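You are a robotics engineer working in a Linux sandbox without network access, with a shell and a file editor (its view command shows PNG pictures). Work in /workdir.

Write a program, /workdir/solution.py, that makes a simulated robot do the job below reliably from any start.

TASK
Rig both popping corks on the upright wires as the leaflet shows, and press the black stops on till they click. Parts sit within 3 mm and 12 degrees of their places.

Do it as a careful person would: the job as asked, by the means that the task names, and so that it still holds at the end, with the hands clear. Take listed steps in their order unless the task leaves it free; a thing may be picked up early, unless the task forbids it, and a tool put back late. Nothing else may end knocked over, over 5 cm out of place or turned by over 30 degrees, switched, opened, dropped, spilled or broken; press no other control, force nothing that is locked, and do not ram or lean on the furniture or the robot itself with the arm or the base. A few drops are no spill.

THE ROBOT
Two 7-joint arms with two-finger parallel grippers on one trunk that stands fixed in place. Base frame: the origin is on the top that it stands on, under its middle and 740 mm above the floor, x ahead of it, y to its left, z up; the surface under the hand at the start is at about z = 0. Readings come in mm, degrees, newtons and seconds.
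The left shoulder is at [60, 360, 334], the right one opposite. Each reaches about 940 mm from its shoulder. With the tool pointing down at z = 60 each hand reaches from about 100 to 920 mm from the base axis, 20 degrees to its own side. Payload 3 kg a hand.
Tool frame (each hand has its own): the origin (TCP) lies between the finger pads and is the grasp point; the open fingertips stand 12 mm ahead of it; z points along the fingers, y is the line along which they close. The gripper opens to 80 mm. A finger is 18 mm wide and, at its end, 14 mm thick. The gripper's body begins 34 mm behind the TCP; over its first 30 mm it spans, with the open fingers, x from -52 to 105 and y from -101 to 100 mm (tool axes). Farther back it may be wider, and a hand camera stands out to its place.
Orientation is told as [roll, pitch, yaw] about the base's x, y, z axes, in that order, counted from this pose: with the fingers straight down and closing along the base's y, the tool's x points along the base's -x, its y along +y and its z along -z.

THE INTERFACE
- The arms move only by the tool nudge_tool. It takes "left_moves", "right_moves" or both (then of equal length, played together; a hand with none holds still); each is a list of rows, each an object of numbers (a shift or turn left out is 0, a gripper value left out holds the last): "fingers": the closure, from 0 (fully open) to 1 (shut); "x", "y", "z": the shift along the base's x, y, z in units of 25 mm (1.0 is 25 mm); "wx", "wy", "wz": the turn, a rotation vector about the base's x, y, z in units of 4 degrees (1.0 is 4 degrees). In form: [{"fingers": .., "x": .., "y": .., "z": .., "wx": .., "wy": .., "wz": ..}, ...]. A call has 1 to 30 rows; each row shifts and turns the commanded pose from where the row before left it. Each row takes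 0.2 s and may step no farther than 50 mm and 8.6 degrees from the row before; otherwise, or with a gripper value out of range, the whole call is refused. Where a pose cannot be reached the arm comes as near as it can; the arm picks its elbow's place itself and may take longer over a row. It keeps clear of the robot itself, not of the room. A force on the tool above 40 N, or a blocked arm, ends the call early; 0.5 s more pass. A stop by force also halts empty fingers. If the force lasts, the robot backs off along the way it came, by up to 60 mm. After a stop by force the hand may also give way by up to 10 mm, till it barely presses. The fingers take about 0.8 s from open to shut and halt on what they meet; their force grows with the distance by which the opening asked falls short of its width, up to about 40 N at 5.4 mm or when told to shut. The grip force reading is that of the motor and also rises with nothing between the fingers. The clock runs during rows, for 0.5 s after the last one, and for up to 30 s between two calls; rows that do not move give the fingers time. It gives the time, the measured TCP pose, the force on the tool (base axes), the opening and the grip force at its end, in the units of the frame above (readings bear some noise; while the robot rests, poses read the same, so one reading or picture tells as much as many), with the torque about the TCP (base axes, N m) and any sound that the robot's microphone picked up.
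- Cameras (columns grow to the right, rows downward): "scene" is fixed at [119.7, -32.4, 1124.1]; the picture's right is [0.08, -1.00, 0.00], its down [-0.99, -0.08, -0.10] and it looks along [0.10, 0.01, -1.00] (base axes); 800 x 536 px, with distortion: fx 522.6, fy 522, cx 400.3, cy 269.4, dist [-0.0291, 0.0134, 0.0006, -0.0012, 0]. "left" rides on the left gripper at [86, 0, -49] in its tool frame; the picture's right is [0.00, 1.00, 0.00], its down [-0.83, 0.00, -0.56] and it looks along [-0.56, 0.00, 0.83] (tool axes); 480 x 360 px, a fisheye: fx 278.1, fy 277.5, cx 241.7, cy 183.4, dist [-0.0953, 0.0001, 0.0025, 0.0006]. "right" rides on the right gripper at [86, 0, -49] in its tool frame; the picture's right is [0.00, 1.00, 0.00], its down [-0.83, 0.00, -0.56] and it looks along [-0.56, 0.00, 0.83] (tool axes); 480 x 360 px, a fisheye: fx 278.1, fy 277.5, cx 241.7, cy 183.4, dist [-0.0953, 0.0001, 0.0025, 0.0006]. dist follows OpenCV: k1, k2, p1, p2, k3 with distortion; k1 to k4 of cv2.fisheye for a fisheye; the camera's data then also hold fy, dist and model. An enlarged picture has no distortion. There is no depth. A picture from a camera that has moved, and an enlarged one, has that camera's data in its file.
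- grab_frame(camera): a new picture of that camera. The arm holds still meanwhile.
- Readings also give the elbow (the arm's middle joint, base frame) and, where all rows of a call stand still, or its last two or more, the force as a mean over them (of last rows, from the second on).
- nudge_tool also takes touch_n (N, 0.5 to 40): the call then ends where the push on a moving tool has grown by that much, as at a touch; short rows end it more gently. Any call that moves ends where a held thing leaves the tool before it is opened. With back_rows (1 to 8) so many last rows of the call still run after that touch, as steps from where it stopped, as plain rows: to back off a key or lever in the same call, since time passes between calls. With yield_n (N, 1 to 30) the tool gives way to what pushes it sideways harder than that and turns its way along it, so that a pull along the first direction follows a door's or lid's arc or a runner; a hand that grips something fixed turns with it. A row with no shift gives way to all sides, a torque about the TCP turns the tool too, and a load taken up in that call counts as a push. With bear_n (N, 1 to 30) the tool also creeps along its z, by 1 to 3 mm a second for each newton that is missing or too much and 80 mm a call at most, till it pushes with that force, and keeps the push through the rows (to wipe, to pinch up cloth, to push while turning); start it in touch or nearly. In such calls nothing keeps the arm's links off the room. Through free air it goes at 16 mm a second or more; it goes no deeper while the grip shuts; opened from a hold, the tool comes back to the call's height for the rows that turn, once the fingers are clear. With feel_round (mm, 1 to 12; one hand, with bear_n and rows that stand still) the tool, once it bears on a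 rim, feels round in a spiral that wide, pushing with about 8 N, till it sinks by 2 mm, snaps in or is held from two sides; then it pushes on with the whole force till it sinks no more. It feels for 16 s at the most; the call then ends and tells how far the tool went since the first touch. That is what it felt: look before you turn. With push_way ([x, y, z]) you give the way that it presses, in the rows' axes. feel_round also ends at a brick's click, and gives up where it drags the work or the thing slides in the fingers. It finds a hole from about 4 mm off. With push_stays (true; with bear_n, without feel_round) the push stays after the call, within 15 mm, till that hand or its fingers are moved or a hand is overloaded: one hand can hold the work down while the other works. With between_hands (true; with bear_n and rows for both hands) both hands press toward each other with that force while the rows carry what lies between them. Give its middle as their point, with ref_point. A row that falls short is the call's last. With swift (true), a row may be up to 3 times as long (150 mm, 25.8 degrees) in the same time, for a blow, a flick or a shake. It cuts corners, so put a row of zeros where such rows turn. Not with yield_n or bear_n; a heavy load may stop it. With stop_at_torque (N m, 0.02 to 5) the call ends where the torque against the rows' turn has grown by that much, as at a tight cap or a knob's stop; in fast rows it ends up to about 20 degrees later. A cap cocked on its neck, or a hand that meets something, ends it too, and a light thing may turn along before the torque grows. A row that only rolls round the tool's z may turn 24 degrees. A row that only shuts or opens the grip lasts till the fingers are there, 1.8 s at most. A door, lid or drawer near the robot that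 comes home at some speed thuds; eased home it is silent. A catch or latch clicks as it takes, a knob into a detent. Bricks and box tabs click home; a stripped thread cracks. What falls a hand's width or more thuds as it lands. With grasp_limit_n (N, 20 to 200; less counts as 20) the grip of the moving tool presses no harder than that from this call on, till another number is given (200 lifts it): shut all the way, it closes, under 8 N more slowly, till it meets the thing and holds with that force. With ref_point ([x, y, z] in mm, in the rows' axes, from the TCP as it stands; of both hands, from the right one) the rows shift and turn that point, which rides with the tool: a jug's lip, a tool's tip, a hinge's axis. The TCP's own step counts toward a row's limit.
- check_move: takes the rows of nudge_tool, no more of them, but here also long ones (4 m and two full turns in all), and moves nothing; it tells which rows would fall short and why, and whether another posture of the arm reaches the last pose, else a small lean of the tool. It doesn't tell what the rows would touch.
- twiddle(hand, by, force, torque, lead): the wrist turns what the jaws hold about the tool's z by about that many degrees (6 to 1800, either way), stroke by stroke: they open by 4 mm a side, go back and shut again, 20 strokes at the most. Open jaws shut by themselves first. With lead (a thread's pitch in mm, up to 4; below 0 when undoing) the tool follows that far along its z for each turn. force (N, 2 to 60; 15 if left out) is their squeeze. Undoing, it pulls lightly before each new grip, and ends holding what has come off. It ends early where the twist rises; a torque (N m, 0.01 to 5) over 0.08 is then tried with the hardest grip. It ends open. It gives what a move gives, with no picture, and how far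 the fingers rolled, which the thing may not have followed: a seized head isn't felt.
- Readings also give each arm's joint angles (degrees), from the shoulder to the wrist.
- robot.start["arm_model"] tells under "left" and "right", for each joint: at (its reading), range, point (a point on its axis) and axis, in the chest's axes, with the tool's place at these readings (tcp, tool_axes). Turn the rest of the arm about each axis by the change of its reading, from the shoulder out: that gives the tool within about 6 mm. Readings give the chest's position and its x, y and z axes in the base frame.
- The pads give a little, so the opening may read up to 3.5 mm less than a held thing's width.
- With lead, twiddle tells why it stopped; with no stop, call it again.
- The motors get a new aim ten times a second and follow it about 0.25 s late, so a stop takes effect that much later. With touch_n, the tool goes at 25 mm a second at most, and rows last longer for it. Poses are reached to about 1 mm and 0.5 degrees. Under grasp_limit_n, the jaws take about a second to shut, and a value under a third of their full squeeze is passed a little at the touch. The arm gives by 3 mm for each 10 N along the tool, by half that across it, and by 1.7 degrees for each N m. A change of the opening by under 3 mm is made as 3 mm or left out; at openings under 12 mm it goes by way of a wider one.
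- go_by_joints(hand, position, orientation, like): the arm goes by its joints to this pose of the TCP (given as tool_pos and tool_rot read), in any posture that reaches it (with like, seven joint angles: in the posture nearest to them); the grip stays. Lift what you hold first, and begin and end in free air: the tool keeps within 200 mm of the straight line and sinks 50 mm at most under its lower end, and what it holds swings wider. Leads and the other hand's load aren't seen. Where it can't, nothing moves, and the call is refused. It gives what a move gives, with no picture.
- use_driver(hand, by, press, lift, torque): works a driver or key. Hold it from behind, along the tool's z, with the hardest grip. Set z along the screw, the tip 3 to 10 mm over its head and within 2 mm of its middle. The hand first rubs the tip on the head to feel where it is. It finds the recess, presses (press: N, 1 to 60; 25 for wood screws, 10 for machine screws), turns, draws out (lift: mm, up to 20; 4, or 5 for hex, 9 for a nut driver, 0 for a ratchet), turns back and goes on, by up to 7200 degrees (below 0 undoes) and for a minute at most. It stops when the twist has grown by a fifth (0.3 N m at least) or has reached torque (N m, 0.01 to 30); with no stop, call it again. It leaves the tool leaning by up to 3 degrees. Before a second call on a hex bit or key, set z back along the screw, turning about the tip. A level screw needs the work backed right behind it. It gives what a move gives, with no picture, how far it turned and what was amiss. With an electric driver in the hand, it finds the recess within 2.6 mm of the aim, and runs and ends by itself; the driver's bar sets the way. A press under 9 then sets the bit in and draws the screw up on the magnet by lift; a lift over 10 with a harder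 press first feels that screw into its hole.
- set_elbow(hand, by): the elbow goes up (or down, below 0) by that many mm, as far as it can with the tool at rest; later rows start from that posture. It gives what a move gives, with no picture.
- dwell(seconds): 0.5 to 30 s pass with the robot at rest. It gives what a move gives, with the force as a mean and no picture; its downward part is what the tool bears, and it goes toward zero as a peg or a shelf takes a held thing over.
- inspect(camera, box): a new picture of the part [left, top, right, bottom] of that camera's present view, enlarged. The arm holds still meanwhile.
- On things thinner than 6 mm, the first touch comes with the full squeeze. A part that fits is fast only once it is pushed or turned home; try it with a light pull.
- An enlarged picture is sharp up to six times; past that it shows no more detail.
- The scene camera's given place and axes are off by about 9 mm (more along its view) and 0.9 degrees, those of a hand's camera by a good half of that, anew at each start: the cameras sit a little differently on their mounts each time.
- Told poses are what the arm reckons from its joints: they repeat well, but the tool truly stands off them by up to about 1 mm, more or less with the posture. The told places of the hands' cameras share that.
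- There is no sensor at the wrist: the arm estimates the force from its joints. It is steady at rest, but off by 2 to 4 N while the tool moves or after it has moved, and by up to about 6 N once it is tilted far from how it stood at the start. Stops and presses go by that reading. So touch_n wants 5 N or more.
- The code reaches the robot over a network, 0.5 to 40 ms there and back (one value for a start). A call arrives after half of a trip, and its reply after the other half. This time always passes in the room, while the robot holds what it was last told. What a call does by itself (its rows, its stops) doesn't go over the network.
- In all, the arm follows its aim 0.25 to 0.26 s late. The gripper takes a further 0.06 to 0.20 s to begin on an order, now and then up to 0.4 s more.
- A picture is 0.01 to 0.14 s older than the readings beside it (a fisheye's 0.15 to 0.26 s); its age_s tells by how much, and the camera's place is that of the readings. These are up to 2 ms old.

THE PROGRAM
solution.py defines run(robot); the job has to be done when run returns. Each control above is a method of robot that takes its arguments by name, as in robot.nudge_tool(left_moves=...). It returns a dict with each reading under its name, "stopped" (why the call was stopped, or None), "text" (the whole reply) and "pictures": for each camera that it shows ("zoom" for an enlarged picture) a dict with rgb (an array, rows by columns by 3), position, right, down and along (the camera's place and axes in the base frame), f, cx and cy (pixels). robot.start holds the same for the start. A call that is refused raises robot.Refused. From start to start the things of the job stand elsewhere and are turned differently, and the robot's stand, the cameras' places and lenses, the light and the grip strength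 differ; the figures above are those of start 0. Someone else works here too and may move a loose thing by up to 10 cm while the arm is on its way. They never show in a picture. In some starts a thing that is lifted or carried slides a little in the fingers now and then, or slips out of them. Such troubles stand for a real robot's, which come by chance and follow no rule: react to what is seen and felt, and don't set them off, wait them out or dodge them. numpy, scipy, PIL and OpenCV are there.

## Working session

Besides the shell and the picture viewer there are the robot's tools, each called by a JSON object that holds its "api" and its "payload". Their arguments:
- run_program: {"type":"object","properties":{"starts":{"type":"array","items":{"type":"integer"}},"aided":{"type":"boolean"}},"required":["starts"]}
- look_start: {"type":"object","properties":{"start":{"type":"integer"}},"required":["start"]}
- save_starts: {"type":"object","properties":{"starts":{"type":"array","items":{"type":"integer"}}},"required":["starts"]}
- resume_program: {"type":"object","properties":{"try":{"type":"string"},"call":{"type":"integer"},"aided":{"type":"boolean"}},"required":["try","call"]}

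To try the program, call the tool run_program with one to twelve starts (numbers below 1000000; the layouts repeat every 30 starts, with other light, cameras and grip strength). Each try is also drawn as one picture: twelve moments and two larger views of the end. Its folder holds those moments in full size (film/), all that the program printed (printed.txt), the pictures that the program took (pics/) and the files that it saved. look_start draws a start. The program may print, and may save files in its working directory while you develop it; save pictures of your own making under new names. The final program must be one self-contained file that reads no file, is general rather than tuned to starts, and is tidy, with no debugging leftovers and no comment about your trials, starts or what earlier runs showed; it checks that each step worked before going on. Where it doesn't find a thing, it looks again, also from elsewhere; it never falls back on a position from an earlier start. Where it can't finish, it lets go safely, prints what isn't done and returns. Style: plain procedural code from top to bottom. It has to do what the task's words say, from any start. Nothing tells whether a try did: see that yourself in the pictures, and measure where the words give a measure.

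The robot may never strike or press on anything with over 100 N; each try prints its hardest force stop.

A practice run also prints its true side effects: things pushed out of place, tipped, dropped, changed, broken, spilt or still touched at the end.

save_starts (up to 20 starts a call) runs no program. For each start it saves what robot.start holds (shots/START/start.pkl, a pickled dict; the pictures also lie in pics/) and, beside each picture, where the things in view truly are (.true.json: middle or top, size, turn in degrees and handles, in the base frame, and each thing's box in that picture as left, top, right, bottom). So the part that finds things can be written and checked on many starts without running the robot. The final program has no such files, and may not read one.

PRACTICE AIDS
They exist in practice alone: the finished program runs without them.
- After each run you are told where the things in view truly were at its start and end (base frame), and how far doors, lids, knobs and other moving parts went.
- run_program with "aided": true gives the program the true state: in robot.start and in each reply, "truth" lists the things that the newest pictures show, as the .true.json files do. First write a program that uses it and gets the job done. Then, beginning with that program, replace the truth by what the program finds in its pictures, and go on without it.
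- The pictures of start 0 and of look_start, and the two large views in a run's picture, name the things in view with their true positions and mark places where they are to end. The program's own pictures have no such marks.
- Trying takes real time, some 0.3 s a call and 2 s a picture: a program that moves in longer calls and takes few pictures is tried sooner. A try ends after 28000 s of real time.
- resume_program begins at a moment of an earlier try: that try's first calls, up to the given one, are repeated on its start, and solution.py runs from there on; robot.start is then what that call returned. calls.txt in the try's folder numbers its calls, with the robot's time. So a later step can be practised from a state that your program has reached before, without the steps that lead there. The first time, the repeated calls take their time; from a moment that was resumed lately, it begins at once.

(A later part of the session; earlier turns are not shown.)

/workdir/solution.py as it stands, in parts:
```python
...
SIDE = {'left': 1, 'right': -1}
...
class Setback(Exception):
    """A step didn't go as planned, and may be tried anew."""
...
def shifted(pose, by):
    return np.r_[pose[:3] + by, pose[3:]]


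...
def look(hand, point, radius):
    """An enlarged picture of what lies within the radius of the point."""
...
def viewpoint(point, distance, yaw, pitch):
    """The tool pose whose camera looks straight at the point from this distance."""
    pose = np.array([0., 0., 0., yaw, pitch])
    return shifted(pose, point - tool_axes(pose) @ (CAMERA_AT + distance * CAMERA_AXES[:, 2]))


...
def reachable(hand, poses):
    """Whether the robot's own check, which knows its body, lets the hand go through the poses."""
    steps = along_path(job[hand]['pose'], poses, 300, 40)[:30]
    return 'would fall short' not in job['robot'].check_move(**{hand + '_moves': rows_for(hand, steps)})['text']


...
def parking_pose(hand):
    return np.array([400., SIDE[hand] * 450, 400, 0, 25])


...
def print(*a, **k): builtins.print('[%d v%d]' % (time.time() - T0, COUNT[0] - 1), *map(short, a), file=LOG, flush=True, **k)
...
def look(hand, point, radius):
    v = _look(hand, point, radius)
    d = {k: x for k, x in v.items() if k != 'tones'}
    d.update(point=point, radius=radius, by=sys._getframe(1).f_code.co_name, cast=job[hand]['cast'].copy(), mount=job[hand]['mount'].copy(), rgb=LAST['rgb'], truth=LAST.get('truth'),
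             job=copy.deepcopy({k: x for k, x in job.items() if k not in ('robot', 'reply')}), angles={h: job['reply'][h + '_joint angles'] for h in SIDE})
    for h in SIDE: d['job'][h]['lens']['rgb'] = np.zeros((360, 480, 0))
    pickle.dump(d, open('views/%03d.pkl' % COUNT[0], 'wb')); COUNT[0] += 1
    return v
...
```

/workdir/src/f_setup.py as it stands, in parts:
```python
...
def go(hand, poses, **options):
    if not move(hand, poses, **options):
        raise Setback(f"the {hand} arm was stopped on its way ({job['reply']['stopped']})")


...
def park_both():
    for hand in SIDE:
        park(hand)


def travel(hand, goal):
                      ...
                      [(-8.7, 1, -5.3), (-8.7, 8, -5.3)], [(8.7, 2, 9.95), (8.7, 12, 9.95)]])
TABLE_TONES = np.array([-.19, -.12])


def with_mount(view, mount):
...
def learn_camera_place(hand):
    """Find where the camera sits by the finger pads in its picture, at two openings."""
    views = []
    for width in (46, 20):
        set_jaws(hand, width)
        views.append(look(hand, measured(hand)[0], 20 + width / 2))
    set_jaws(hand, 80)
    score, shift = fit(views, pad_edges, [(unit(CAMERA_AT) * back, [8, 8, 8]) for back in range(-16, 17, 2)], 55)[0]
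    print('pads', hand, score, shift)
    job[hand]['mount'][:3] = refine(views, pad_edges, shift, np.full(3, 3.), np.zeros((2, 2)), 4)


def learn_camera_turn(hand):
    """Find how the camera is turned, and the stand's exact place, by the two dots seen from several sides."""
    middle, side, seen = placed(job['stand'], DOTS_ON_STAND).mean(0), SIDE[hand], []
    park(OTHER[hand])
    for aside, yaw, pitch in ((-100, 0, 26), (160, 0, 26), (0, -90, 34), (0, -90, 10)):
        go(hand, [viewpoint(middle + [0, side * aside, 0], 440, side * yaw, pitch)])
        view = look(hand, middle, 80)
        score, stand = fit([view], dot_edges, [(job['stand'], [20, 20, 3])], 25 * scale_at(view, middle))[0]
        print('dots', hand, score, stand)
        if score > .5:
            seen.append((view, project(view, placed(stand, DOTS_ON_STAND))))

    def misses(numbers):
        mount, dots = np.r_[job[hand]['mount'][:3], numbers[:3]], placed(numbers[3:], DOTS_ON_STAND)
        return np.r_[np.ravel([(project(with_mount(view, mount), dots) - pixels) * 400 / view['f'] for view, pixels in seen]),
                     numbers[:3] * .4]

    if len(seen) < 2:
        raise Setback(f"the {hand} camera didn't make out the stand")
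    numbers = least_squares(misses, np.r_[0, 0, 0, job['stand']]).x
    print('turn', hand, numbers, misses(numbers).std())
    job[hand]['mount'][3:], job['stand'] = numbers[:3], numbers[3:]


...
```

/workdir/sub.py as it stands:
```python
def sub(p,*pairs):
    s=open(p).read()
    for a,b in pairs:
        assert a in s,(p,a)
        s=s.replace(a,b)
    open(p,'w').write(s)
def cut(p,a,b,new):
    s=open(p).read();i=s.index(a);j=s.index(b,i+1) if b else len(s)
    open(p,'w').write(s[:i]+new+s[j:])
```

```bash
cd /workdir; cat src/b_fit.py src/c_things.py
```

```text
# ---------------------------------------------------------------- fitting shapes to edges
# A model takes a view and some numbers and gives pixels on the shape's edges, their normals and weights.

EDGE_CHANNELS = np.array([[1.8, 1.8, 0], [.6, -.6, 0], [0, 0, .8]])  # colour counts more than shade


def edge_strength(view, pixels, normals, blur):
    """From 0 to 1: how strongly the colour changes along the normals, and not across them."""
    slopes = view.setdefault('slopes', {})
    if blur not in slopes:
        smooth = cv2.GaussianBlur(cv2.transform(view['tones'], EDGE_CHANNELS), (0, 0), blur)
        slopes[blur] = [cv2.Sobel(smooth, -1, dx, 1 - dx, scale=blur * .31) for dx in (1, 0)]
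    gx, gy = (cv2.remap(slope, pixels.astype(np.float32), None, cv2.INTER_LINEAR) for slope in slopes[blur])
    nx, ny = normals.astype(np.float32).T[..., None]
    along, across = (np.sqrt(np.einsum('ijk,ijk->ij', g, g)) for g in (gx * nx + gy * ny, gy * nx - gx * ny))
    clear = np.maximum(along - across, 0)
    return clear ** 1.5 / (clear ** 1.5 + .1)


def normals_of(steps):
    return unit(steps)[:, ::-1] * [1, -1]


def joined(edges):
    return tuple(np.concatenate(column) for column in zip(*edges))


def line_edges(view, starts, ends, count):
    a, b = project(view, np.array(starts)), project(view, np.array(ends))
    pixels = (a[:, None] + (b - a)[:, None] * np.linspace(0, 1, count)[:, None]).reshape(-1, 2)
    return pixels, np.repeat(normals_of(b - a), count, axis=0), np.ones(len(pixels))


def ring_edges(view, points, weights):
    pixels = project(view, points)
    return pixels, normals_of(np.roll(pixels, 1, 0) - np.roll(pixels, -1, 0)), weights


def outline_edges(view, points, count):
    """The outline of the convex body that these points span."""
    pixels = project(view, points)
    middle = pixels.mean(0)
    corners = pixels[cv2.convexHull(pixels.astype(np.float32), returnPoints=False)[:, 0]] - middle
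    normals = normals_of(np.roll(corners, -1, 0) - corners)
    angles = np.linspace(0, 2 * np.pi, count, endpoint=False)
    rays = np.column_stack([np.cos(angles), np.sin(angles)])
    nearness = rays @ normals.T / (normals * corners).sum(1)
    return middle + rays / nearness.max(1)[:, None], normals[nearness.argmax(1)], np.ones(count)


def match_of(strength, weights):
    """About 1 for a whole outline and 0 for none; the lesser edges add to it or take from it."""
    return .5 + (np.minimum(strength / .6, .85 + strength * .2) - .5) @ weights / (weights == 1).sum()


def best_shift(view, edges, reach):
    """The match at the best shift of the edges in the picture, up to reach pixels, and that shift."""
    pixels, normals, weights = (column[edges[2] > 0] for column in edges)
    step = max(2, round(reach / 12))
    ticks = np.arange(-round(reach / step), round(reach / step) + 1) * step
    shifts = np.stack(np.meshgrid(ticks, ticks), -1).reshape(-1, 2)
    scores = match_of(edge_strength(view, pixels + shifts[:, None], normals, step * .6), weights)
    return scores.max(), shifts[scores.argmax()]


def match(views, model, numbers):
    """The match of the model in the worst of the views."""
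    edges = [model(view, numbers) for view in views]
    return min(match_of(edge_strength(view, p[None], n, 1.2)[0], w) for view, (p, n, w) in zip(views, edges))


def refine(views, model, guess, spread, shifts, reach):
    """Pull the model onto the nearest edges. The spread tells how far each number may be from its guess."""
    change, ones = np.zeros(len(guess)), np.eye(len(guess))
    for stage, near in enumerate(np.geomspace(reach, 2, 5)):
        numbers, offsets, slopes, misses, trust = guess + change * spread, np.linspace(-near, near, 33), [], [], []
        for view, shift in zip(views, shifts):
            pixels, normals, weights = model(view, numbers)
            shift = shift * (stage == 0)
            strength = edge_strength(view, pixels + shift + offsets[:, None, None] * normals, normals, 1.2)
            misses.append(normals @ shift + offsets[(strength * (1 - .2 * (offsets[:, None] / near) ** 2)).argmax(0)])
            trust.append(weights * strength.max(0) ** 2 / 2)
            slopes.append([((model(view, numbers + nudge * spread / 100)[0] - pixels) * normals).sum(1) * 100 for nudge in ones])
        slopes, misses, trust = np.hstack(slopes), np.hstack(misses), np.hstack(trust)
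        left = 0
        for _ in range(4):
            weighed = slopes * trust / (1 + (4 * left / near) ** 2)
            step = np.linalg.solve(weighed @ slopes.T + ones, weighed @ misses - change)
            left = misses - step @ slopes
        change += step
    return guess + change * spread


def fit(views, model, guesses, reach, tries=3):
    """Seek the model within reach pixels of the guesses, which are pairs of numbers and their spreads.

    Gives pairs of match and numbers, the best first.
    """
    sought = []
    for guess, spread in np.array(guesses, float):
        scores, shifts = zip(*(best_shift(view, model(view, guess), reach) for view in views))
        sought.append((sum(scores), guess, spread, shifts))
    sought.sort(key=lambda entry: -entry[0])
    results = [refine(views, model, *entry[1:], 4 + reach / 10) for entry in sought[:tries]]
    return sorted(((match(views, model, numbers), numbers) for numbers in results), key=lambda entry: -entry[0])


# ---------------------------------------------------------------- the things of the job

def barrel(*half):
    return [(-along, radius) for along, radius in half[::-1]] + list(half)


def part_kind(profile, hole, colour, tilt=90, grip=0, **more):
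    """A part is a body of revolution. Its profile has pairs of height over its middle and radius.

    Its rings are the edges inside its outline: height, radius and the end that they face (0: the side).
    tilt is that of its axis when it lies, and grip the height over its middle at which it is held.
    """
    half = -profile[0][0]
    return {'profile': np.array(profile, float), 'half': half, 'radius': max(radius for _, radius in profile),
            'rings': [(-half, hole, -1)] + more.pop('rings', [(half, hole, 1)]), 'colour': colour,
            'tilt': tilt, 'grip': grip, 'either_way': profile == barrel(*profile[len(profile) // 2:]), **more}


BEAD = barrel((4, 7), (6, 6.3), (7, 4.8))
KINDS = {
    'egg weight': part_kind(barrel((7.5, 7.5), (9.8, 6.8), (11, 5.2)), 3.4, 'grey'),
    'brass bead': part_kind(barrel((3.5, 6.7), (5.5, 6.1), (6.5, 4.7)), 3.4, 'brass'),
    'red bead': part_kind(BEAD, 3.4, 'red'),
    'blue bead': part_kind(BEAD, 3.4, 'blue'),
    'orange cork': part_kind([(-33, 9.5), (-26, 12.5), (-10.5, 17.6), (2, 19.5), (13, 20.4), (24, 20.4), (33, 19.6)],
                             4, 'orange', tilt=82, grip=19, rings=[(-10.7, 17.6, 0), (33, 19.6, 1), (29, 2.8, 1)]),
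    'green cork': part_kind([(-33, 9.3), (-26, 15), (-10, 19), (2, 19.3), (14, 18.4), (25, 15), (33, 9.1)],
                            4, 'green', grip=2, rings=[(-9.8, 19, 0), (33, 9.1, 1), (33, 2.7, 1)]),
    'black stop': part_kind([(-11, 5.4), (-10, 6.45), (3.4, 6.45), (6.5, 3.7)], 3.4, 'grey', grip=-3,
                            rings=[(-.1, 6.45, 0)], knob=np.array([(8.7, 2.4), (9.4, 3.15), (10.4, 3.15), (11, 2.5)])),
}

# The leaflet's steps, each with what goes on the wire by the orange dot and on the wire by the green dot.
STEPS = [('egg weight', 'egg weight'), ('brass bead', 'brass bead'), ('orange cork', 'green cork'),
         ('red bead', 'blue bead'), ('black stop', 'black stop')]

# Colours by the logarithms of red over green (a) and of green over blue (b).
COLOURS = {
    'red': lambda a, b: (a > .5) & (b < .15),
    'orange': lambda a, b: (a > .38) & (b > .15),
    'green': lambda a, b: (a < -.15) & (b > .45),
    'blue': lambda a, b: (b < -.35) & (a < .1),
    'brass': lambda a, b: (b - a > .33) & (a > -.15),
    'grey': lambda a, b: (np.abs(a + b) < .17) & (np.abs(a - b) < .15),
}

STAND_TOP, COLLAR_TOP, WIRE_TOP, WIRE_RADIUS, STOP_DEPTH, BOARD_TOP = 22, 50, 192, 1.5, 10, 10
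STAND_HALF, BOARD_HALF, LEAFLET_HALF = np.array([35, 85]), np.array([100, 75]), 210
WIRES_ON_STAND = np.array([[0, 50, 0], [0, -50, 0]])
DOTS_ON_STAND = WIRES_ON_STAND + [-23, 0, STAND_TOP]


def placed(thing, points):
    """Points of a thing that stands at [x, y, yaw], in the base frame."""
    return np.array(points) @ turned(thing[2]).T + [thing[0], thing[1], 0]


def covers(thing, half, point):
    return (np.abs((point - placed(thing, [0, 0, 0])) @ turned(thing[2]))[:2] < half).all()


def support_under(point):
    if covers(job['stand'], STAND_HALF + 2, point):
        return STAND_TOP
    return BOARD_TOP * any(covers(board, BOARD_HALF + 3, point) for board in job['boards'])


def surface(part, profile):
    """Rings of points on the part, one for each pair of the profile."""
    return part['middle'] + (profile[:, None, :1] * UP + profile[:, None, 1:] * CIRCLE) @ axes_along(part['axis']).T


def upright(part):
    return abs(part['axis'][2]) > .7


def on_wire(wire, kind):
    """The part of this kind where it is to end, as the next on the wire."""
    foot = WIRE_TOP - STOP_DEPTH if kind == 'black stop' else stack_top(wire)
    return {'kind': kind, 'middle': wire['foot'] + UP * (foot + KINDS[kind]['half']), 'axis': UP}


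def stack_top(wire):
    return COLLAR_TOP + sum(2 * KINDS[part['kind']]['half'] for part in wire['parts'])


# ---------------------------------------------------------------- what is in the way

def solid(middle, half, axes=np.eye(3), radius=0):
    """A box whose edges along its third axis are padded by the radius; a cylinder is a padded line."""
    return np.r_[middle, half, radius, axes.ravel()]


def rod(start, end, radius):
    start, end = np.array(start, float), np.array(end, float)
    return solid((start + end) / 2, [0, 0, np.linalg.norm(end - start) / 2], axes_along(unit(end - start)), radius)


def block(thing, half, top, at=(0, 0)):
    return solid(placed(thing, [*at, top / 2]), [*half, top / 2], turned(thing[2]))


def part_solid(part):
    kind = KINDS[part['kind']]
    return solid(part['middle'], [0, 0, kind['half']], axes_along(part['axis']), kind['radius'])


def gaps(points, solids):
    """How far each point is from the nearest of the solids."""
    solids = np.array(solids)
    axes = solids[:, 7:].reshape(-1, 3, 3)
    x, y, z = (np.maximum(np.abs(points @ axes[:, :, k].T - (solids[:, :3] * axes[:, :, k]).sum(1)) - solids[:, 3 + k], 0)
               for k in range(3))
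    return np.sqrt((np.maximum(np.sqrt(x * x + y * y) - solids[:, 6], 0) ** 2 + z * z).min(-1))


def tall_solids():
    """The robot's fixed parts, the leaflet, and the stand with what is on it."""
    solids = [rod([0, 0, 0], [0, 0, 90], 52), solid([-25, 0, 97], [105, 28, 14]), rod([0, 0, 100], [-230, 0, 800], 25)]
    for y in (360, -360):
        solids += [solid([-12, y, 8], [82, 94, 8]), solid([-25, y, 35], [70, 83, 35]), rod([60, y, 0], [60, y, 70], 74),
                   rod([60, y, 70], [60, y, 334], 68), rod([60, y - 130, 325], [60, y + 130, 325], 75)]
    leaflet, stand = job['leaflet'], job['stand']
    leaning = turned(leaflet[2], 27)
    solids += [solid(placed(leaflet, [0, 0, 0]) + leaning @ [57, 0, 150], [60, LEAFLET_HALF + 5, 150], leaning),
               block(leaflet, (35, LEAFLET_HALF + 5), 268, (165, 0)),
               block(stand, STAND_HALF, STAND_TOP), block(stand, (11, 106), 9)]
    for wire in job['wires']:
        solids += [rod(wire['foot'], wire['foot'] + UP * COLLAR_TOP, 10), *map(part_solid, wire['parts'])]
    return solids


def all_solids(but=None):
    """All that the hand has to keep clear of, the table first, but for one part or wire."""
    solids = [solid([0, 0, -50], [2000, 2000, 50])] + tall_solids()
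    solids += [rod(wire['foot'], wire['foot'] + UP * WIRE_TOP, 3) for wire in job['wires'] if wire is not but]
    solids += [part_solid(part) for part in job['parts'] if part is not but]
    for board in job['boards']:
        solids.append(block(board, BOARD_HALF, BOARD_TOP))
        solids += [block(board, (1.5 + 2 * (x != 0), 1.5), 18, (x, y)) for x in (-68, 0, 68) for y in (-40, 40)]
    return solids


def hidden(eye, point, margin):
    """Whether a tall thing comes within the margin of the line of sight."""
    return gaps(point + np.arange(0, 250, 4)[:, None] * unit(eye - point), tall_solids()).min() < margin
```

```bash
cd /workdir; cat src/d_see.py; cat st.sh lg.sh; ./st.sh 022 200
```

```text
# ---------------------------------------------------------------- finding things in pictures

LEAST_MATCH = .53


def score_of(part):
    return part['score']


def has_colour(tones, colour):
    return COLOURS[colour](tones[..., 0], tones[..., 1])


def tones_at(view, points):
    return cv2.remap(view['tones'], project(view, points).astype(np.float32), None, cv2.INTER_LINEAR)


def scale_at(view, point):
    """Pixels per mm."""
    eye, axes = view['camera']
    return view['f'] / ((point - eye) @ axes[:, 2])


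def middle_of(view):
    return np.array(view['tones'].shape[1::-1]) / 2


def depth_in(view, points):
    """How many pixels inside the picture's border the points are."""
    return (middle_of(view) - np.abs(project(view, points) - middle_of(view))).min(-1)


def spots(view, colour, radius):
    """The pixels at the middles of patches of this colour that have about this radius in pixels."""
    patches = has_colour(cv2.GaussianBlur(view['tones'], (0, 0), 1), colour).astype(np.float32)
    share = cv2.GaussianBlur(patches, (0, 0), radius * .7) - cv2.GaussianBlur(patches, (0, 0), radius * 2)
    highest = cv2.dilate(share, np.ones((2 * int(radius * 1.5) + 1,) * 2, np.uint8))
    return cv2.connectedComponentsWithStats(((share > .22) & (share == highest)).astype(np.uint8))[3][1:]


def part_edges(view, part):
    kind = KINDS[part['kind']]
    edges, rings = [outline_edges(view, surface(part, kind['profile']).reshape(-1, 3), 60)], np.array(kind['rings'])
    if 'knob' in kind:
        pixels, normals, weights = outline_edges(view, surface(part, kind['knob']).reshape(-1, 3), 15)
        edges.append((pixels, normals, weights * (part['axis'] @ unit(view['camera'][0] - part['middle']) > -.75)))
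    for points, end in zip(surface(part, rings[:, :2]), rings[:, 2]):
        outward = end * part['axis'] if end else unit(points - points.mean(0))
        facing = (outward * unit(view['camera'][0] - points)).sum(1)
        edges.append(ring_edges(view, points, np.clip(facing * 2 - .3, 0, .6)))
    return joined(edges)


def held_edges(view, part):
    """The edges of a part in the fingers, but for those that the pads cover."""
    pixels, normals, weights = part_edges(view, part)
    points = view['camera'][0] + rays_of(view, pixels) * view['f'] / scale_at(view, part['middle'])
    return pixels, normals, weights * (np.abs((points - view['place']) @ view['axes'][:, 1]) < view['width'] / 2 - .4)


def colour_share(view, part):
    """The share of the part's visible, coloured surface that the view shows in its colour."""
    kind = KINDS[part['kind']]
    profile = kind['profile'][kind['profile'][:, 0] > -9]
    points = surface(part, profile * [1, .8])
    nearer = (points - points.mean((0, 1))) @ unit(view['camera'][0] - part['middle']) > 0
    return (has_colour(tones_at(view, points), kind['colour']) & nearer).sum() / nearer.sum()


def best_part(view, part_of, guesses, reach, tries=3):
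    """Fit a part within reach mm of the guesses; part_of turns the numbers into a part."""
    reach *= scale_at(view, part_of(np.array(guesses[0][0], float))['middle'])
    found = []
    for score, numbers in fit([view], lambda v, n: part_edges(v, part_of(n)), guesses, reach, tries):
        part = part_of(numbers)
        found.append(dict(part, score=score * min(1, .2 + colour_share(view, part) / .75)))
    return max(found, key=score_of)


def resting_part(view, kind, point, reach, turn, known=None):
    """The best fit of a part that stands or lies near the point; turn is the step in which yaws are tried."""
    def part_of(numbers):
        return {'kind': kind, 'middle': numbers[:3], 'axis': turned(*numbers[3:])[:, 2]}

    def guess(height, yaw, tilt):
        place = on_level(view, pixel, support_under(on_level(view, pixel, height + BOARD_TOP / 2)) + height)
        if tilt in (0, 180):
            return [*place, 0, tilt], [reach, reach, .3, .01, .01]
        ends = [support_under(place + end * (shape['half'] + 3) * heading(yaw)) for end in (1, -1)]
        may_lean = ends[0] != ends[1] or 'cork' in kind
        return [*place, yaw, tilt], [reach, reach, 2.5 if may_lean else .3, turn, 7 if may_lean else .5]

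    shape, pixel = KINDS[kind], project(view, point)
    yaws = list(range(0, 180 if shape['either_way'] else 360, turn))
    guesses = [guess(shape['half'], 0, tilt) for tilt in ((0, 180) if kind == 'orange cork' else (0,))]
    guesses += [guess(shape['radius'] - (90 - shape['tilt']) * .4, yaw, shape['tilt']) for yaw in yaws]
    found = best_part(view, part_of, guesses, reach)
    if known is None or upright(known):
        return found
    # From some sides a lying bead looks the same along and across: there, what is known of it counts.
    tilt = np.degrees(np.arccos(known['axis'][2]))
    same = best_part(view, part_of, [guess(shape['radius'], bearing(known['axis']), tilt if abs(tilt - 90) > 4 else 90)], reach)
    return same if same['score'] > found['score'] - .08 * ('checked' in known) else found


def look_alikes(colour):
    """The kinds of this colour of which a part is still loose."""
    return [kind for kind in KINDS if KINDS[kind]['colour'] == colour and still_loose(kind)]


def parts_in(view):
    """All that may be a loose part in a wide view."""
    found, scale = [], scale_at(view, on_level(view, middle_of(view), 0))
    for colour in COLOURS:
        kinds = look_alikes(colour)
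        if not kinds:
            continue
        radius = KINDS[kinds[0]]['radius']
        for pixel in spots(view, colour, radius * scale):
            point = on_level(view, pixel, radius + support_under(on_level(view, pixel, radius)))
            if depth_in(view, point) > radius * scale and abs(point[1]) < 620 and not hidden(view['camera'][0], point, 3):
                found += [resting_part(view, kind, point, 4 + radius * .8, 20) for kind in kinds]
    return [part for part in found if part['score'] > LEAST_MATCH]


def still_loose(kind):
    """How many parts of the kind aren't on a wire yet."""
    return sum(step.count(kind) for step in STEPS) - sum(p['kind'] == kind for wire in job['wires'] for p in wire['parts'])


def apart(part, other):
    """Whether two finds can be two parts."""
    return gaps(part['middle'], [part_solid(other)]) > min(KINDS[part['kind']]['radius'], 8) - 1


def note_parts(found):
    """Keep the best find at each place as the loose parts, the best first."""
    job['parts'] = []
    for part in sorted(found, key=score_of, reverse=True):
        if all(apart(part, other) for other in job['parts']):
            job['parts'].append(part)


def plan_view(views, z):
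    """The level z from above, in cells of 2 mm: their places, and 1 or -1 where they differ from the table or don't."""
    x, y = np.meshgrid(np.arange(-40, 760, 2.), np.arange(-660, 660, 2.), indexing='ij')
    points = np.dstack([x, y, np.full_like(x, z)])
    warmth, deepest = np.full(x.shape, np.nan), np.full(x.shape, 2.)
    for view in views:
        depth = depth_in(view, points)
        warmth = np.where(depth > deepest, tones_at(view, points)[..., :2].sum(-1), warmth)
        deepest = np.maximum(depth, deepest)
    return points, np.nan_to_num(np.clip((warmth + .15) * 20, -1, 1)).astype(np.float32)


def best_rectangle(points, cells, half, yaws, allowed, open_back=False):
    """The [x, y, yaw] of the rectangle that has the most marked cells inside its rim and the fewest outside."""
    ticks = np.arange(-1 - np.hypot(*half + 16) // 2, 2 + np.hypot(*half + 16) // 2) * 2
    x, y = np.meshgrid(ticks, ticks, indexing='ij')
    best = (-1, None)
    for yaw in yaws:
        local = np.dstack([x, y]) @ turned(yaw)[:2, :2]
        inside = (half - np.abs(local)).min(-1)
        stencil = np.clip(inside, -1, 1) * (np.abs(inside) < 14) * ~(open_back & (local[..., 0] > 0))
        scores = cv2.filter2D(cells, -1, stencil / np.abs(stencil).sum(), borderType=cv2.BORDER_CONSTANT) * allowed
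        if scores.max() > best[0]:
            best = scores.max(), np.r_[points.reshape(-1, 3)[scores.argmax(), :2], yaw]
    return best


def note_furniture(views):
    """Find the leaflet, by the middle of its lower edge, and the peg boards."""
    points, cells = plan_view(views, 0)
    beyond = points[..., 0] > job['stand'][0] + 100
    score, leaflet = best_rectangle(points, cells, np.array([30, LEAFLET_HALF]), range(-25, 26), beyond, open_back=True)
    if score < .3:
        raise Setback("the leaflet wasn't found")
    job['leaflet'], job['boards'] = np.r_[placed(leaflet, [-30, 0, 0])[:2], leaflet[2]], []
    points, cells = plan_view(views, BOARD_TOP)
    allowed = gaps(points, tall_solids()) > 60
    for _ in range(2):
        _, board = best_rectangle(points, cells, BOARD_HALF, range(-90, 90, 6), allowed)
        near = np.linalg.norm(points[..., :2] - board[:2], axis=-1)
        score, board = best_rectangle(points, cells, BOARD_HALF, board[2] + np.arange(-4, 5), near < 12)
        if score > .5:
            job['boards'].append(board)
        allowed &= near > 130
#!/bin/bash
for d in runs/$1_*; do echo "-- $d"; ./lg.sh ${d#runs/}/../${d#runs/} 400 2>/dev/null >/dev/null; sed "s/stopped in row.*tool got/TOUCH/; s/egg weight/egg/g; s/ bead//g; s/black stop/stop/g; s/  */ /g; s/; the commanded.*//" $d/log.txt | awk '/ held /{h=1} / lower .*True/&&p~/ held /{print "   miss",$0} /The [a-z]*( cork)?:|SLID|STOPPED|set down|Giving|Look|lacks|END|Traceback|Error|approach.*(TOUCH|stopped)|couldn/{print} {p=$0}' | cut -c1-${2:-150}; done
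#!/bin/bash
cat runs/$1*/log.txt | sed "s/stopped in row.*tool got/TOUCH/; s/egg weight/egg/g; s/ bead//g; s/black stop/stop/g; s/  */ /g" | cut -c1-${2:-200} | grep -v '^{\| dots \| pads \|^   '
-- runs/022_start10
[367 v74] The green cork: it is no longer in its place.
[401 v82] held [ 1.96 1.68 -128.08] still (0.45 [ 2.07 1.98 -128.09]) slid (0.82 [ 3.3 2.52 -128.04]) SLID
[573 v106] The stop: it has to be taken anew to reach the wire.
[577 v107] set down [200. -80. 14.95 45. -12. ] 110.00
[703 v123] END 764.80
-- runs/022_start11
[172 v41] The egg: it is no longer in its place.
   miss [386 v76] lower [ 2.64 1.89 138.52] True (5.00 4.10 -0.20) None
[572 v104] The stop: it has to be taken anew to reach the wire.
[576 v104] set down [440. 160. 16.71 -90. -25. ] 110.00
[688 v120] END 756.80
-- runs/022_start12
[398 v81] The red: it is no longer in its place.
[682 v117] END 717.90
-- runs/022_start13
[644 v110] END 698.00
-- runs/022_start14
[67 v28] Looking around: the left arm was stopped on its way (None).
[153 v71] Looking around: the left arm was stopped on its way (None).
[212 v100] Looking around: the left arm was stopped on its way (None).
[212 v100] Giving up: the things on the table couldn't be made out.
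[214 v100] The wire by the orange dot still lacks: egg, brass, orange cork, red, stop.
[214 v100] The wire by the green dot still lacks: egg, brass, green cork, blue, stop.
[214 v100] END 249.70
-- runs/022_start5
[246 v53] held [ -5. 8.26 -120.45] still (0.85 [ -3.89 9.88 -120.78]) slid (1.30 [ -2.64 9.4 -118.72]) SLID
   miss [628 v109] lower [ -0.04 5.04 191.49] True (0.90 -2.10 4.30) None
   miss [635 v110] lower [ 2.12 4.7 191.64] True (-0.60 -0.90 2.00) None
[650 v112] END 701.30
-- runs/022_start8
[314 v65] The orange cork: it is no longer in its place.
[400 v81] The green cork: it has to be taken anew to reach the wire.
[469 v82] set down [ 240. -120. 21.42 -45. -12. ] 250.00
[510 v86] held [ 2.07 0.66 -109.13] still (0.81 [ 2.23 0.55 -109.81]) slid (1.19 [ 3.3 -0. -109.81]) SLID
[665 v109] The stop: it has to be taken anew to reach the wire.
[666 v109] set down [280. 0. 15.71 135. 21. ] 250.00
[816 v125] END 858.00
-- runs/022_start9
[488 v90] The blue: it has to be taken anew to reach the wire.
[498 v91] set down [280. 120. 17.14 90. 30. ] 110.00
[576 v103] held [ -7.84 6.91 -120.11] still (0.03 [ -7.18 8.19 -120.21]) slid (0.64 [ -6.37 8.38 -125.47]) SLID
[676 v115] END 705.80
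```

```bash
cd /workdir; cat > /tmp/e1.py <<'EOF'
from sub import sub
sub('src/f_setup.py',
("""    for aside, yaw, pitch in ((-100, 0, 26), (160, 0, 26), (0, -90, 34), (0, -90, 10)):
        go(hand, [viewpoint(middle + [0, side * aside, 0], 440, side * yaw, pitch)])
        view = look(hand, middle, 80)
""",
"""    for aside, yaws, pitch in ((-100, [0], 26), (160, [0], 26), (0, TURNS_ASIDE, 34), (0, TURNS_ASIDE, 10)):
        poses = (viewpoint(middle + [0, side * aside, 0], 440, side * yaw, pitch) for yaw in yaws)
        pose = next((pose for pose in poses if reachable(hand, [pose])), None)
        if pose is None:
            continue
        go(hand, [pose])
        view = look(hand, middle, 80)
"""),
("TABLE_TONES = np.array([-.19, -.12])\n", "TABLE_TONES = np.array([-.19, -.12])\nTURNS_ASIDE = (-90, -70, 90, -50, 60)\n"),
("""    print('pads', hand, score, shift)
""", """    print('pads', hand, score, shift)
    if score < .35:
        raise Setback(f"the {hand} camera didn't make out its fingers")
"""),
("""    for hand in SIDE:
        learn_camera_place(hand)
""", """    for hand in SIDE:
        go(hand, [shifted(parking_pose(hand), [-90 * wider, 0, 0])])
        learn_camera_place(hand)
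"""),
("    if len(seen) < 2:\n", "    if len(seen) < 3:\n"),
)
EOF
PYTHONPATH=. python /tmp/e1.py; cat src/*.py > solution.py; python -c "import ast;ast.parse(open('solution.py').read())"; grep -h REFUSED runs/022*/log.txt | cut -c1-260 | head -20; grep -h "pads" runs/02[12]*/log.txt | awk '{print $5}' | sort | uniq -c | head -30;  grep -h " dots " runs/02[12]*/log.txt | awk '{print $5}' | sort | uniq -c; grep -h " turn " runs/02[12]*/log.txt | cut -c1-120
```

```text
      1 0.70
      2 0.71
      1 0.73
      1 0.74
      3 0.75
      3 0.76
      6 0.78
      2 0.79
      3 0.80
      3 0.81
      2 0.82
      1 0.83
      2 0.84
      1 0.85
      1 0.86
      2 0.85
      2 0.99
      3 1.00
     53 1.01
     62 1.02
[51 v26] turn right [ -0.26  -0.34   0.21 289.55  39.16   0.09] 0.13
[63 v30] turn left [ -0.22   0.18   0.27 289.36  39.62   0.04] 0.08
[51 v26] turn right [  0.06   0.12   0.83 390.29 -59.36   0.04] 0.20
[62 v30] turn left [ -0.05  -0.1    0.1  389.27 -60.11  -0.24] 0.17
[50 v26] turn right [  0.19  -0.04  -0.37 390.62 -60.69   0.01] 0.15
[61 v30] turn left [  0.41   0.01  -0.2  389.22 -60.14   0.01] 0.10
[52 v26] turn right [   0.06    0.43   -0.38  289.59 -110.32   -0.09] 0.21
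[63 v30] turn left [   0.32    0.46    0.12  290.12 -110.81    0.2 ] 0.16
[52 v26] turn right [ -0.33   0.05   0.15 340.37  40.    -0.12] 0.14
[62 v30] turn left [ -0.06   0.11   0.18 340.79  40.69   0.1 ] 0.11
[51 v27] turn right [ -0.35  -0.14  -0.17 389.73 -60.46  -0.01] 0.13
[61 v31] turn left [ -0.15   0.14  -0.3  389.78 -60.51   0.06] 0.13
[59 v27] turn right [  0.62   0.2    0.16 290.59 -10.4   -0.09] 0.28
[70 v31] turn left [  0.45   0.27  -0.42 290.87 -10.23   0.13] 0.11
[52 v26] turn right [  0.15  -0.35   0.15 340.26  39.36  -0.01] 0.11
[64 v30] turn left [  0.47  -0.27  -0.49 339.7   38.36   0.34] 0.30
[53 v26] turn right [  0.19   0.33   0.34 389.82  90.58   0.13] 0.12
[64 v30] turn left [ -0.2   -0.29   0.6  389.43  88.44  -0.54] 0.30
[54 v26] turn right [  0.04   0.32   0.57 390.19  39.82  -0.09] 0.14
[66 v30] turn left [  0.24  -0.71  -0.13 389.11  39.95   0.09] 0.24
[57 v26] turn right [   0.18   -0.16   -0.54  390.27 -109.41    0.03] 0.20
[144 v69] turn right [   0.14   -0.15   -0.45  390.3  -109.69   -0.08] 0.32
[203 v98] turn right [   0.22   -0.15   -0.53  390.47 -109.68    0.03] 0.24
[53 v26] turn right [ -0.25  -0.05   0.22 389.56 -11.9   -0.13] 0.14
[65 v30] turn left [ -0.32  -0.52  -0.09 390.23 -12.02  -0.07] 0.27
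[57 v26] turn right [ -0.29  -0.13  -0.25 389.78 -60.24   0.07] 0.21
[69 v30] turn left [ -0.23   0.06  -0.25 390.14 -60.53  -0.03] 0.12
[53 v26] turn right [ -0.57   0.37  -0.02 388.11  40.56   0.03] 0.22
[65 v30] turn left [ -0.73   0.04  -0.03 390.09  40.08   0.08] 0.21
```

{"api": "run_program", "payload": {"starts": [44,33,45,46,47,49,50,53], "aided": true}}

```text
start 44: the program ran to its end; ended at 771 s after 545 calls; force stops 0; side effects: pc stop1 is still touched; picture: runs/023_start44/film.png
truly, at the start (base frame, mm): egg weight middle [474.0, -91.0, 11.0], turned -4.0 degrees; brass bead middle [226.0, -121.0, 7.0], turned 129.0 degrees; orange popping cork middle [338.0, -383.0, 43.0], turned -32.0 degrees; red bead middle [207.0, -179.0, 7.0], turned -81.0 degrees; egg weight middle [258.0, 185.0, 11.0], turned 172.0 degrees; brass bead middle [522.0, -188.0, 7.0], turned -154.0 degrees; green popping cork middle [433.0, 130.0, 43.0], turned 145.0 degrees; blue bead middle [149.0, 33.0, 7.0], turned -109.0 degrees; line stop middle [217.0, -278.0, 7.0], turned 59.0 degrees; line stop middle [306.0, -117.0, 7.0], turned -114.0 degrees; bead peg board middle [416.0, -374.0, 9.0], turned -104.0 degrees; cork leaflet middle [653.0, -124.0, 133.0], turned -90.0 degrees
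truly, at the end (base frame, mm): egg weight middle [390.0, -160.0, 61.0], turned -8.0 degrees; brass bead middle [391.0, -60.0, 79.0], turned 123.0 degrees; orange popping cork middle [390.0, -60.0, 118.0], turned -36.0 degrees; red bead middle [391.0, -60.0, 158.0], turned -90.0 degrees; egg weight middle [390.0, -60.0, 61.0], turned 178.0 degrees; brass bead middle [390.0, -160.0, 79.0], turned 72.0 degrees; green popping cork middle [390.0, -161.0, 118.0], turned 155.0 degrees; blue bead middle [390.0, -160.0, 158.0], turned -103.0 degrees; line stop middle [217.0, -278.0, 7.0], turned 59.0 degrees; line stop middle [281.0, -147.0, 51.0], turned 144.0 degrees; bead peg board middle [416.0, -374.0, 9.0], turned -104.0 degrees; cork peg board middle [403.0, 105.0, 9.0], turned -82.0 degrees; cork leaflet middle [653.0, -124.0, 133.0], turned -90.0 degrees

start 33: the program ran to its end; ended at 716 s after 504 calls; force stops 0; side effects: none; picture: runs/023_start33/film.png
truly, at the start (base frame, mm): egg weight middle [429.0, 395.0, 21.0], turned -125.0 degrees; brass bead middle [208.0, -178.0, 7.0], turned 67.0 degrees; orange popping cork middle [515.0, -168.0, 43.0], turned -92.0 degrees; red bead middle [319.0, -260.0, 6.0], turned -85.0 degrees; egg weight middle [124.0, 43.0, 11.0], turned -138.0 degrees; brass bead middle [345.0, 231.0, 17.0], turned -119.0 degrees; green popping cork middle [496.0, 337.0, 43.0], turned 8.0 degrees; blue bead middle [240.0, 59.0, 7.0], turned -158.0 degrees; line stop middle [272.0, -44.0, 7.0], turned 133.0 degrees; line stop middle [459.0, -30.0, 7.0], turned -148.0 degrees; cork leaflet middle [689.0, -62.0, 133.0], turned -91.0 degrees; cork peg board middle [403.0, 321.0, 9.0], turned -75.0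 degrees; bead peg board middle [431.0, -207.0, 9.0], turned -90.0 degrees
truly, at the end (base frame, mm): egg weight middle [391.0, 90.0, 61.0], turned -129.0 degrees; brass bead middle [390.0, -10.0, 79.0], turned 54.0 degrees; orange popping cork middle [389.0, 90.0, 118.0], turned -98.0 degrees; red bead middle [390.0, 90.0, 158.0], turned 158.0 degrees; egg weight middle [390.0, -9.0, 61.0], turned -132.0 degrees; brass bead middle [390.0, 90.0, 79.0], turned -133.0 degrees; green popping cork middle [390.0, -9.0, 118.0], turned 14.0 degrees; blue bead middle [391.0, -10.0, 158.0], turned -153.0 degrees; line stop middle [390.0, -10.0, 193.0], turned 15.0 degrees; line stop middle [390.0, 90.0, 193.0], turned 180.0 degrees; cork peg board middle [403.0, 321.0, 9.0], turned -75.0 degrees

start 45: the program ran to its end; ended at 956 s after 658 calls; force stops 0; side effects: none; picture: runs/023_start45/film.png
truly, at the start (base frame, mm): egg weight middle [436.0, 149.0, 11.0], turned 71.0 degrees; orange popping cork middle [480.0, -8.0, 17.0], turned -153.0 degrees; red bead middle [270.0, 66.0, 7.0], turned -51.0 degrees; egg weight middle [519.0, 233.0, 11.0], turned 66.0 degrees; green popping cork middle [297.0, 156.0, 33.0], turned 150.0 degrees; blue bead middle [359.0, 425.0, 7.0], turned -82.0 degrees; line stop middle [387.0, -186.0, 17.0], turned 76.0 degrees; line stop middle [290.0, -295.0, 7.0], turned 135.0 degrees; cork leaflet middle [662.0, 4.0, 133.0], turned -96.0 degrees; bead peg board middle [381.0, -157.0, 9.0], turned -100.0 degrees
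truly, at the end (base frame, mm): egg weight middle [390.0, -10.0, 61.0], turned 64.0 degrees; brass bead middle [390.0, -10.0, 79.0], turned 95.0 degrees; orange popping cork middle [391.0, 90.0, 118.0], turned -58.0 degrees; red bead middle [390.0, 89.0, 158.0], turned -20.0 degrees; egg weight middle [390.0, 90.0, 61.0], turned 64.0 degrees; brass bead middle [390.0, 90.0, 79.0], turned 8.0 degrees; green popping cork middle [391.0, -10.0, 118.0], turned 71.0 degrees; blue bead middle [391.0, -10.0, 158.0], turned 143.0 degrees; line stop middle [390.0, 90.0, 193.0], turned 28.0 degrees; line stop middle [390.0, -10.0, 193.0], turned -15.0 degrees; cork peg board middle [380.0, 275.0, 9.0], turned -90.0 degrees

start 46: the program ran to its end; ended at 539 s after 420 calls; force stops 0; side effects: none; picture: runs/023_start46/film.png
truly, at the start (base frame, mm): egg weight middle [470.0, -53.0, 11.0], turned -145.0 degrees; brass bead middle [406.0, -311.0, 7.0], turned 95.0 degrees; orange popping cork middle [491.0, -150.0, 33.0], turned 155.0 degrees; red bead middle [306.0, 57.0, 7.0], turned 109.0 degrees; egg weight middle [303.0, 116.0, 11.0], turned 81.0 degrees; brass bead middle [237.0, 91.0, 7.0], turned -134.0 degrees; green popping cork middle [470.0, 103.0, 33.0], turned 95.0 degrees; blue bead middle [260.0, 47.0, 7.0], turned -49.0 degrees; line stop middle [279.0, 158.0, 7.0], turned 61.0 degrees; line stop middle [359.0, -270.0, 7.0], turned 106.0 degrees; cork leaflet middle [654.0, 109.0, 133.0], turned -87.0 degrees
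truly, at the end (base frame, mm): egg weight middle [390.0, -9.0, 61.0], turned 179.0 degrees; brass bead middle [390.0, 91.0, 79.0], turned 87.0 degrees; orange popping cork middle [491.0, -150.0, 33.0], turned 155.0 degrees; red bead middle [237.0, -39.0, 7.0], turned -170.0 degrees; egg weight middle [390.0, 90.0, 61.0], turned -172.0 degrees; brass bead middle [347.0, 55.0, 6.0], turned -122.0 degrees; green popping cork middle [470.0, 103.0, 33.0], turned 95.0 degrees; blue bead middle [227.0, -1.0, 7.0], turned -52.0 degrees; line stop middle [279.0, 158.0, 7.0], turned 61.0 degrees; line stop middle [359.0, -270.0, 7.0], turned 106.0 degrees; cork peg board middle [380.0, 275.0, 9.0], turned -90.0 degrees

start 47: the program ran to its end; ended at 14186 s after 4313 calls; force stops 0; side effects: none; picture: runs/023_start47/film.png
truly, at the start (base frame, mm): egg weight middle [188.0, 80.0, 11.0], turned 142.0 degrees; brass bead middle [150.0, -267.0, 7.0], turned -27.0 degrees; orange popping cork middle [328.0, -162.0, 43.0], turned 170.0 degrees; red bead middle [368.0, -26.0, 7.0], turned 126.0 degrees; egg weight middle [229.0, 333.0, 21.0], turned -31.0 degrees; brass bead middle [183.0, 401.0, 7.0], turned -119.0 degrees; green popping cork middle [374.0, 322.0, 43.0], turned 142.0 degrees; blue bead middle [141.0, 220.0, 7.0], turned 128.0 degrees; line stop middle [128.0, -131.0, 7.0], turned -75.0 degrees; line stop middle [141.0, 61.0, 7.0], turned 26.0 degrees; cork leaflet middle [539.0, 54.0, 133.0], turned -80.0 degrees; cork peg board middle [280.0, 275.0, 9.0], turned -90.0 degrees
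truly, at the end (base frame, mm): egg weight middle [290.0, -10.0, 61.0], turned 145.0 degrees; brass bead middle [150.0, -267.0, 7.0], turned -27.0 degrees; orange popping cork middle [328.0, -162.0, 43.0], turned 170.0 degrees; red bead middle [368.0, -26.0, 7.0], turned 126.0 degrees; egg weight middle [290.0, 91.0, 61.0], turned -54.0 degrees; brass bead middle [183.0, 401.0, 7.0], turned -119.0 degrees; green popping cork middle [374.0, 322.0, 43.0], turned 142.0 degrees; blue bead middle [141.0, 220.0, 7.0], turned 128.0 degrees; line stop middle [128.0, -131.0, 7.0], turned -75.0 degrees; line stop middle [141.0, 61.0, 7.0], turned 26.0 degrees; cork peg board middle [280.0, 275.0, 9.0], turned -90.0 degrees

start 49: the program ran to its end; ended at 884 s after 670 calls; force stops 0; side effects: none; picture: runs/023_start49/film.png
truly, at the start (base frame, mm): egg weight middle [486.0, 102.0, 11.0], turned -79.0 degrees; brass bead middle [391.0, -214.0, 17.0], turned 7.0 degrees; orange popping cork middle [456.0, -63.0, 33.0], turned -144.0 degrees; red bead middle [292.0, 49.0, 7.0], turned -102.0 degrees; egg weight middle [92.0, 166.0, 11.0], turned -72.0 degrees; brass bead middle [548.0, 369.0, 7.0], turned -118.0 degrees; green popping cork middle [322.0, 242.0, 43.0], turned 179.0 degrees; blue bead middle [196.0, 68.0, 7.0], turned 64.0 degrees; line stop middle [239.0, -25.0, 7.0], turned -10.0 degrees; line stop middle [302.0, 102.0, 7.0], turned 33.0 degrees; cork leaflet middle [651.0, 91.0, 133.0], turned -86.0 degrees; cork peg board middle [372.0, 270.0, 9.0], turned -89.0 degrees; bead peg board middle [299.0, -217.0, 9.0], turned -90.0 degrees
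truly, at the end (base frame, mm): egg weight middle [390.0, -10.0, 61.0], turned -83.0 degrees; brass bead middle [390.0, 90.0, 79.0], turned -9.0 degrees; orange popping cork middle [390.0, 90.0, 118.0], turned 64.0 degrees; red bead middle [390.0, 90.0, 158.0], turned -81.0 degrees; egg weight middle [390.0, 90.0, 61.0], turned -73.0 degrees; brass bead middle [390.0, -10.0, 79.0], turned -139.0 degrees; green popping cork middle [389.0, -10.0, 118.0], turned -176.0 degrees; blue bead middle [390.0, -10.0, 158.0], turned 64.0 degrees; line stop middle [390.0, -10.0, 193.0], turned -57.0 degrees; line stop middle [390.0, 90.0, 193.0], turned 60.0 degrees; cork peg board middle [372.0, 270.0, 9.0], turned -89.0 degrees

start 50: the program ran to its end; ended at 708 s after 502 calls; force stops 0; side effects: none; picture: runs/023_start50/film.png
truly, at the start (base frame, mm): egg weight middle [200.0, 244.0, 11.0], turned 41.0 degrees; brass bead middle [226.0, -163.0, 7.0], turned -86.0 degrees; orange popping cork middle [424.0, -236.0, 33.0], turned -146.0 degrees; red bead middle [478.0, -450.0, 7.0], turned 22.0 degrees; egg weight middle [462.0, 4.0, 11.0], turned -3.0 degrees; brass bead middle [412.0, 0.0, 7.0], turned -58.0 degrees; green popping cork middle [249.0, -29.0, 33.0], turned 94.0 degrees; blue bead middle [324.0, 125.0, 17.0], turned 150.0 degrees; line stop middle [457.0, -176.0, 7.0], turned 152.0 degrees; line stop middle [400.0, -332.0, 17.0], turned 127.0 degrees; cork leaflet middle [628.0, -140.0, 133.0], turned -95.0 degrees; bead peg board middle [322.0, -362.0, 9.0], turned -90.0 degrees
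truly, at the end (base frame, mm): egg weight middle [340.0, -60.0, 61.0], turned 66.0 degrees; brass bead middle [340.0, -160.0, 79.0], turned -97.0 degrees; orange popping cork middle [339.0, -60.0, 118.0], turned -150.0 degrees; red bead middle [341.0, -60.0, 158.0], turned 12.0 degrees; egg weight middle [340.0, -160.0, 61.0], turned 6.0 degrees; brass bead middle [340.0, -60.0, 79.0], turned -36.0 degrees; green popping cork middle [339.0, -160.0, 118.0], turned 23.0 degrees; blue bead middle [340.0, -160.0, 158.0], turned 121.0 degrees; line stop middle [340.0, -60.0, 193.0], turned 15.0 degrees; line stop middle [340.0, -160.0, 193.0], turned -54.0 degrees; bead peg board middle [322.0, -362.0, 9.0], turned -90.0 degrees

start 53: the program ran to its end; ended at 727 s after 507 calls; force stops 0; side effects: none; picture: runs/023_start53/film.png
truly, at the start (base frame, mm): egg weight middle [284.0, -132.0, 11.0], turned -17.0 degrees; brass bead middle [268.0, -82.0, 7.0], turned 43.0 degrees; orange popping cork middle [244.0, -185.0, 33.0], turned 145.0 degrees; red bead middle [141.0, -184.0, 7.0], turned 116.0 degrees; egg weight middle [510.0, -48.0, 11.0], turned 134.0 degrees; brass bead middle [194.0, -46.0, 7.0], turned -34.0 degrees; green popping cork middle [222.0, 83.0, 43.0], turned -69.0 degrees; blue bead middle [294.0, 52.0, 17.0], turned 129.0 degrees; line stop middle [323.0, -460.0, 7.0], turned -52.0 degrees; line stop middle [327.0, -319.0, 17.0], turned 76.0 degrees; bead peg board middle [371.0, -308.0, 9.0], turned -86.0 degrees; cork leaflet middle [643.0, -142.0, 133.0], turned -92.0 degrees
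truly, at the end (base frame, mm): egg weight middle [390.0, -109.0, 61.0], turned -106.0 degrees; brass bead middle [390.0, -110.0, 79.0], turned 5.0 degrees; orange popping cork middle [390.0, -9.0, 118.0], turned 140.0 degrees; red bead middle [390.0, -11.0, 158.0], turned 113.0 degrees; egg weight middle [389.0, -10.0, 61.0], turned 143.0 degrees; brass bead middle [390.0, -10.0, 79.0], turned -55.0 degrees; green popping cork middle [389.0, -110.0, 118.0], turned -63.0 degrees; blue bead middle [390.0, -110.0, 158.0], turned 136.0 degrees; line stop middle [390.0, -110.0, 193.0], turned 15.0 degrees; line stop middle [390.0, -10.0, 193.0], turned 14.0 degrees; bead peg board middle [371.0, -308.0, 9.0], turned -86.0 degrees
```

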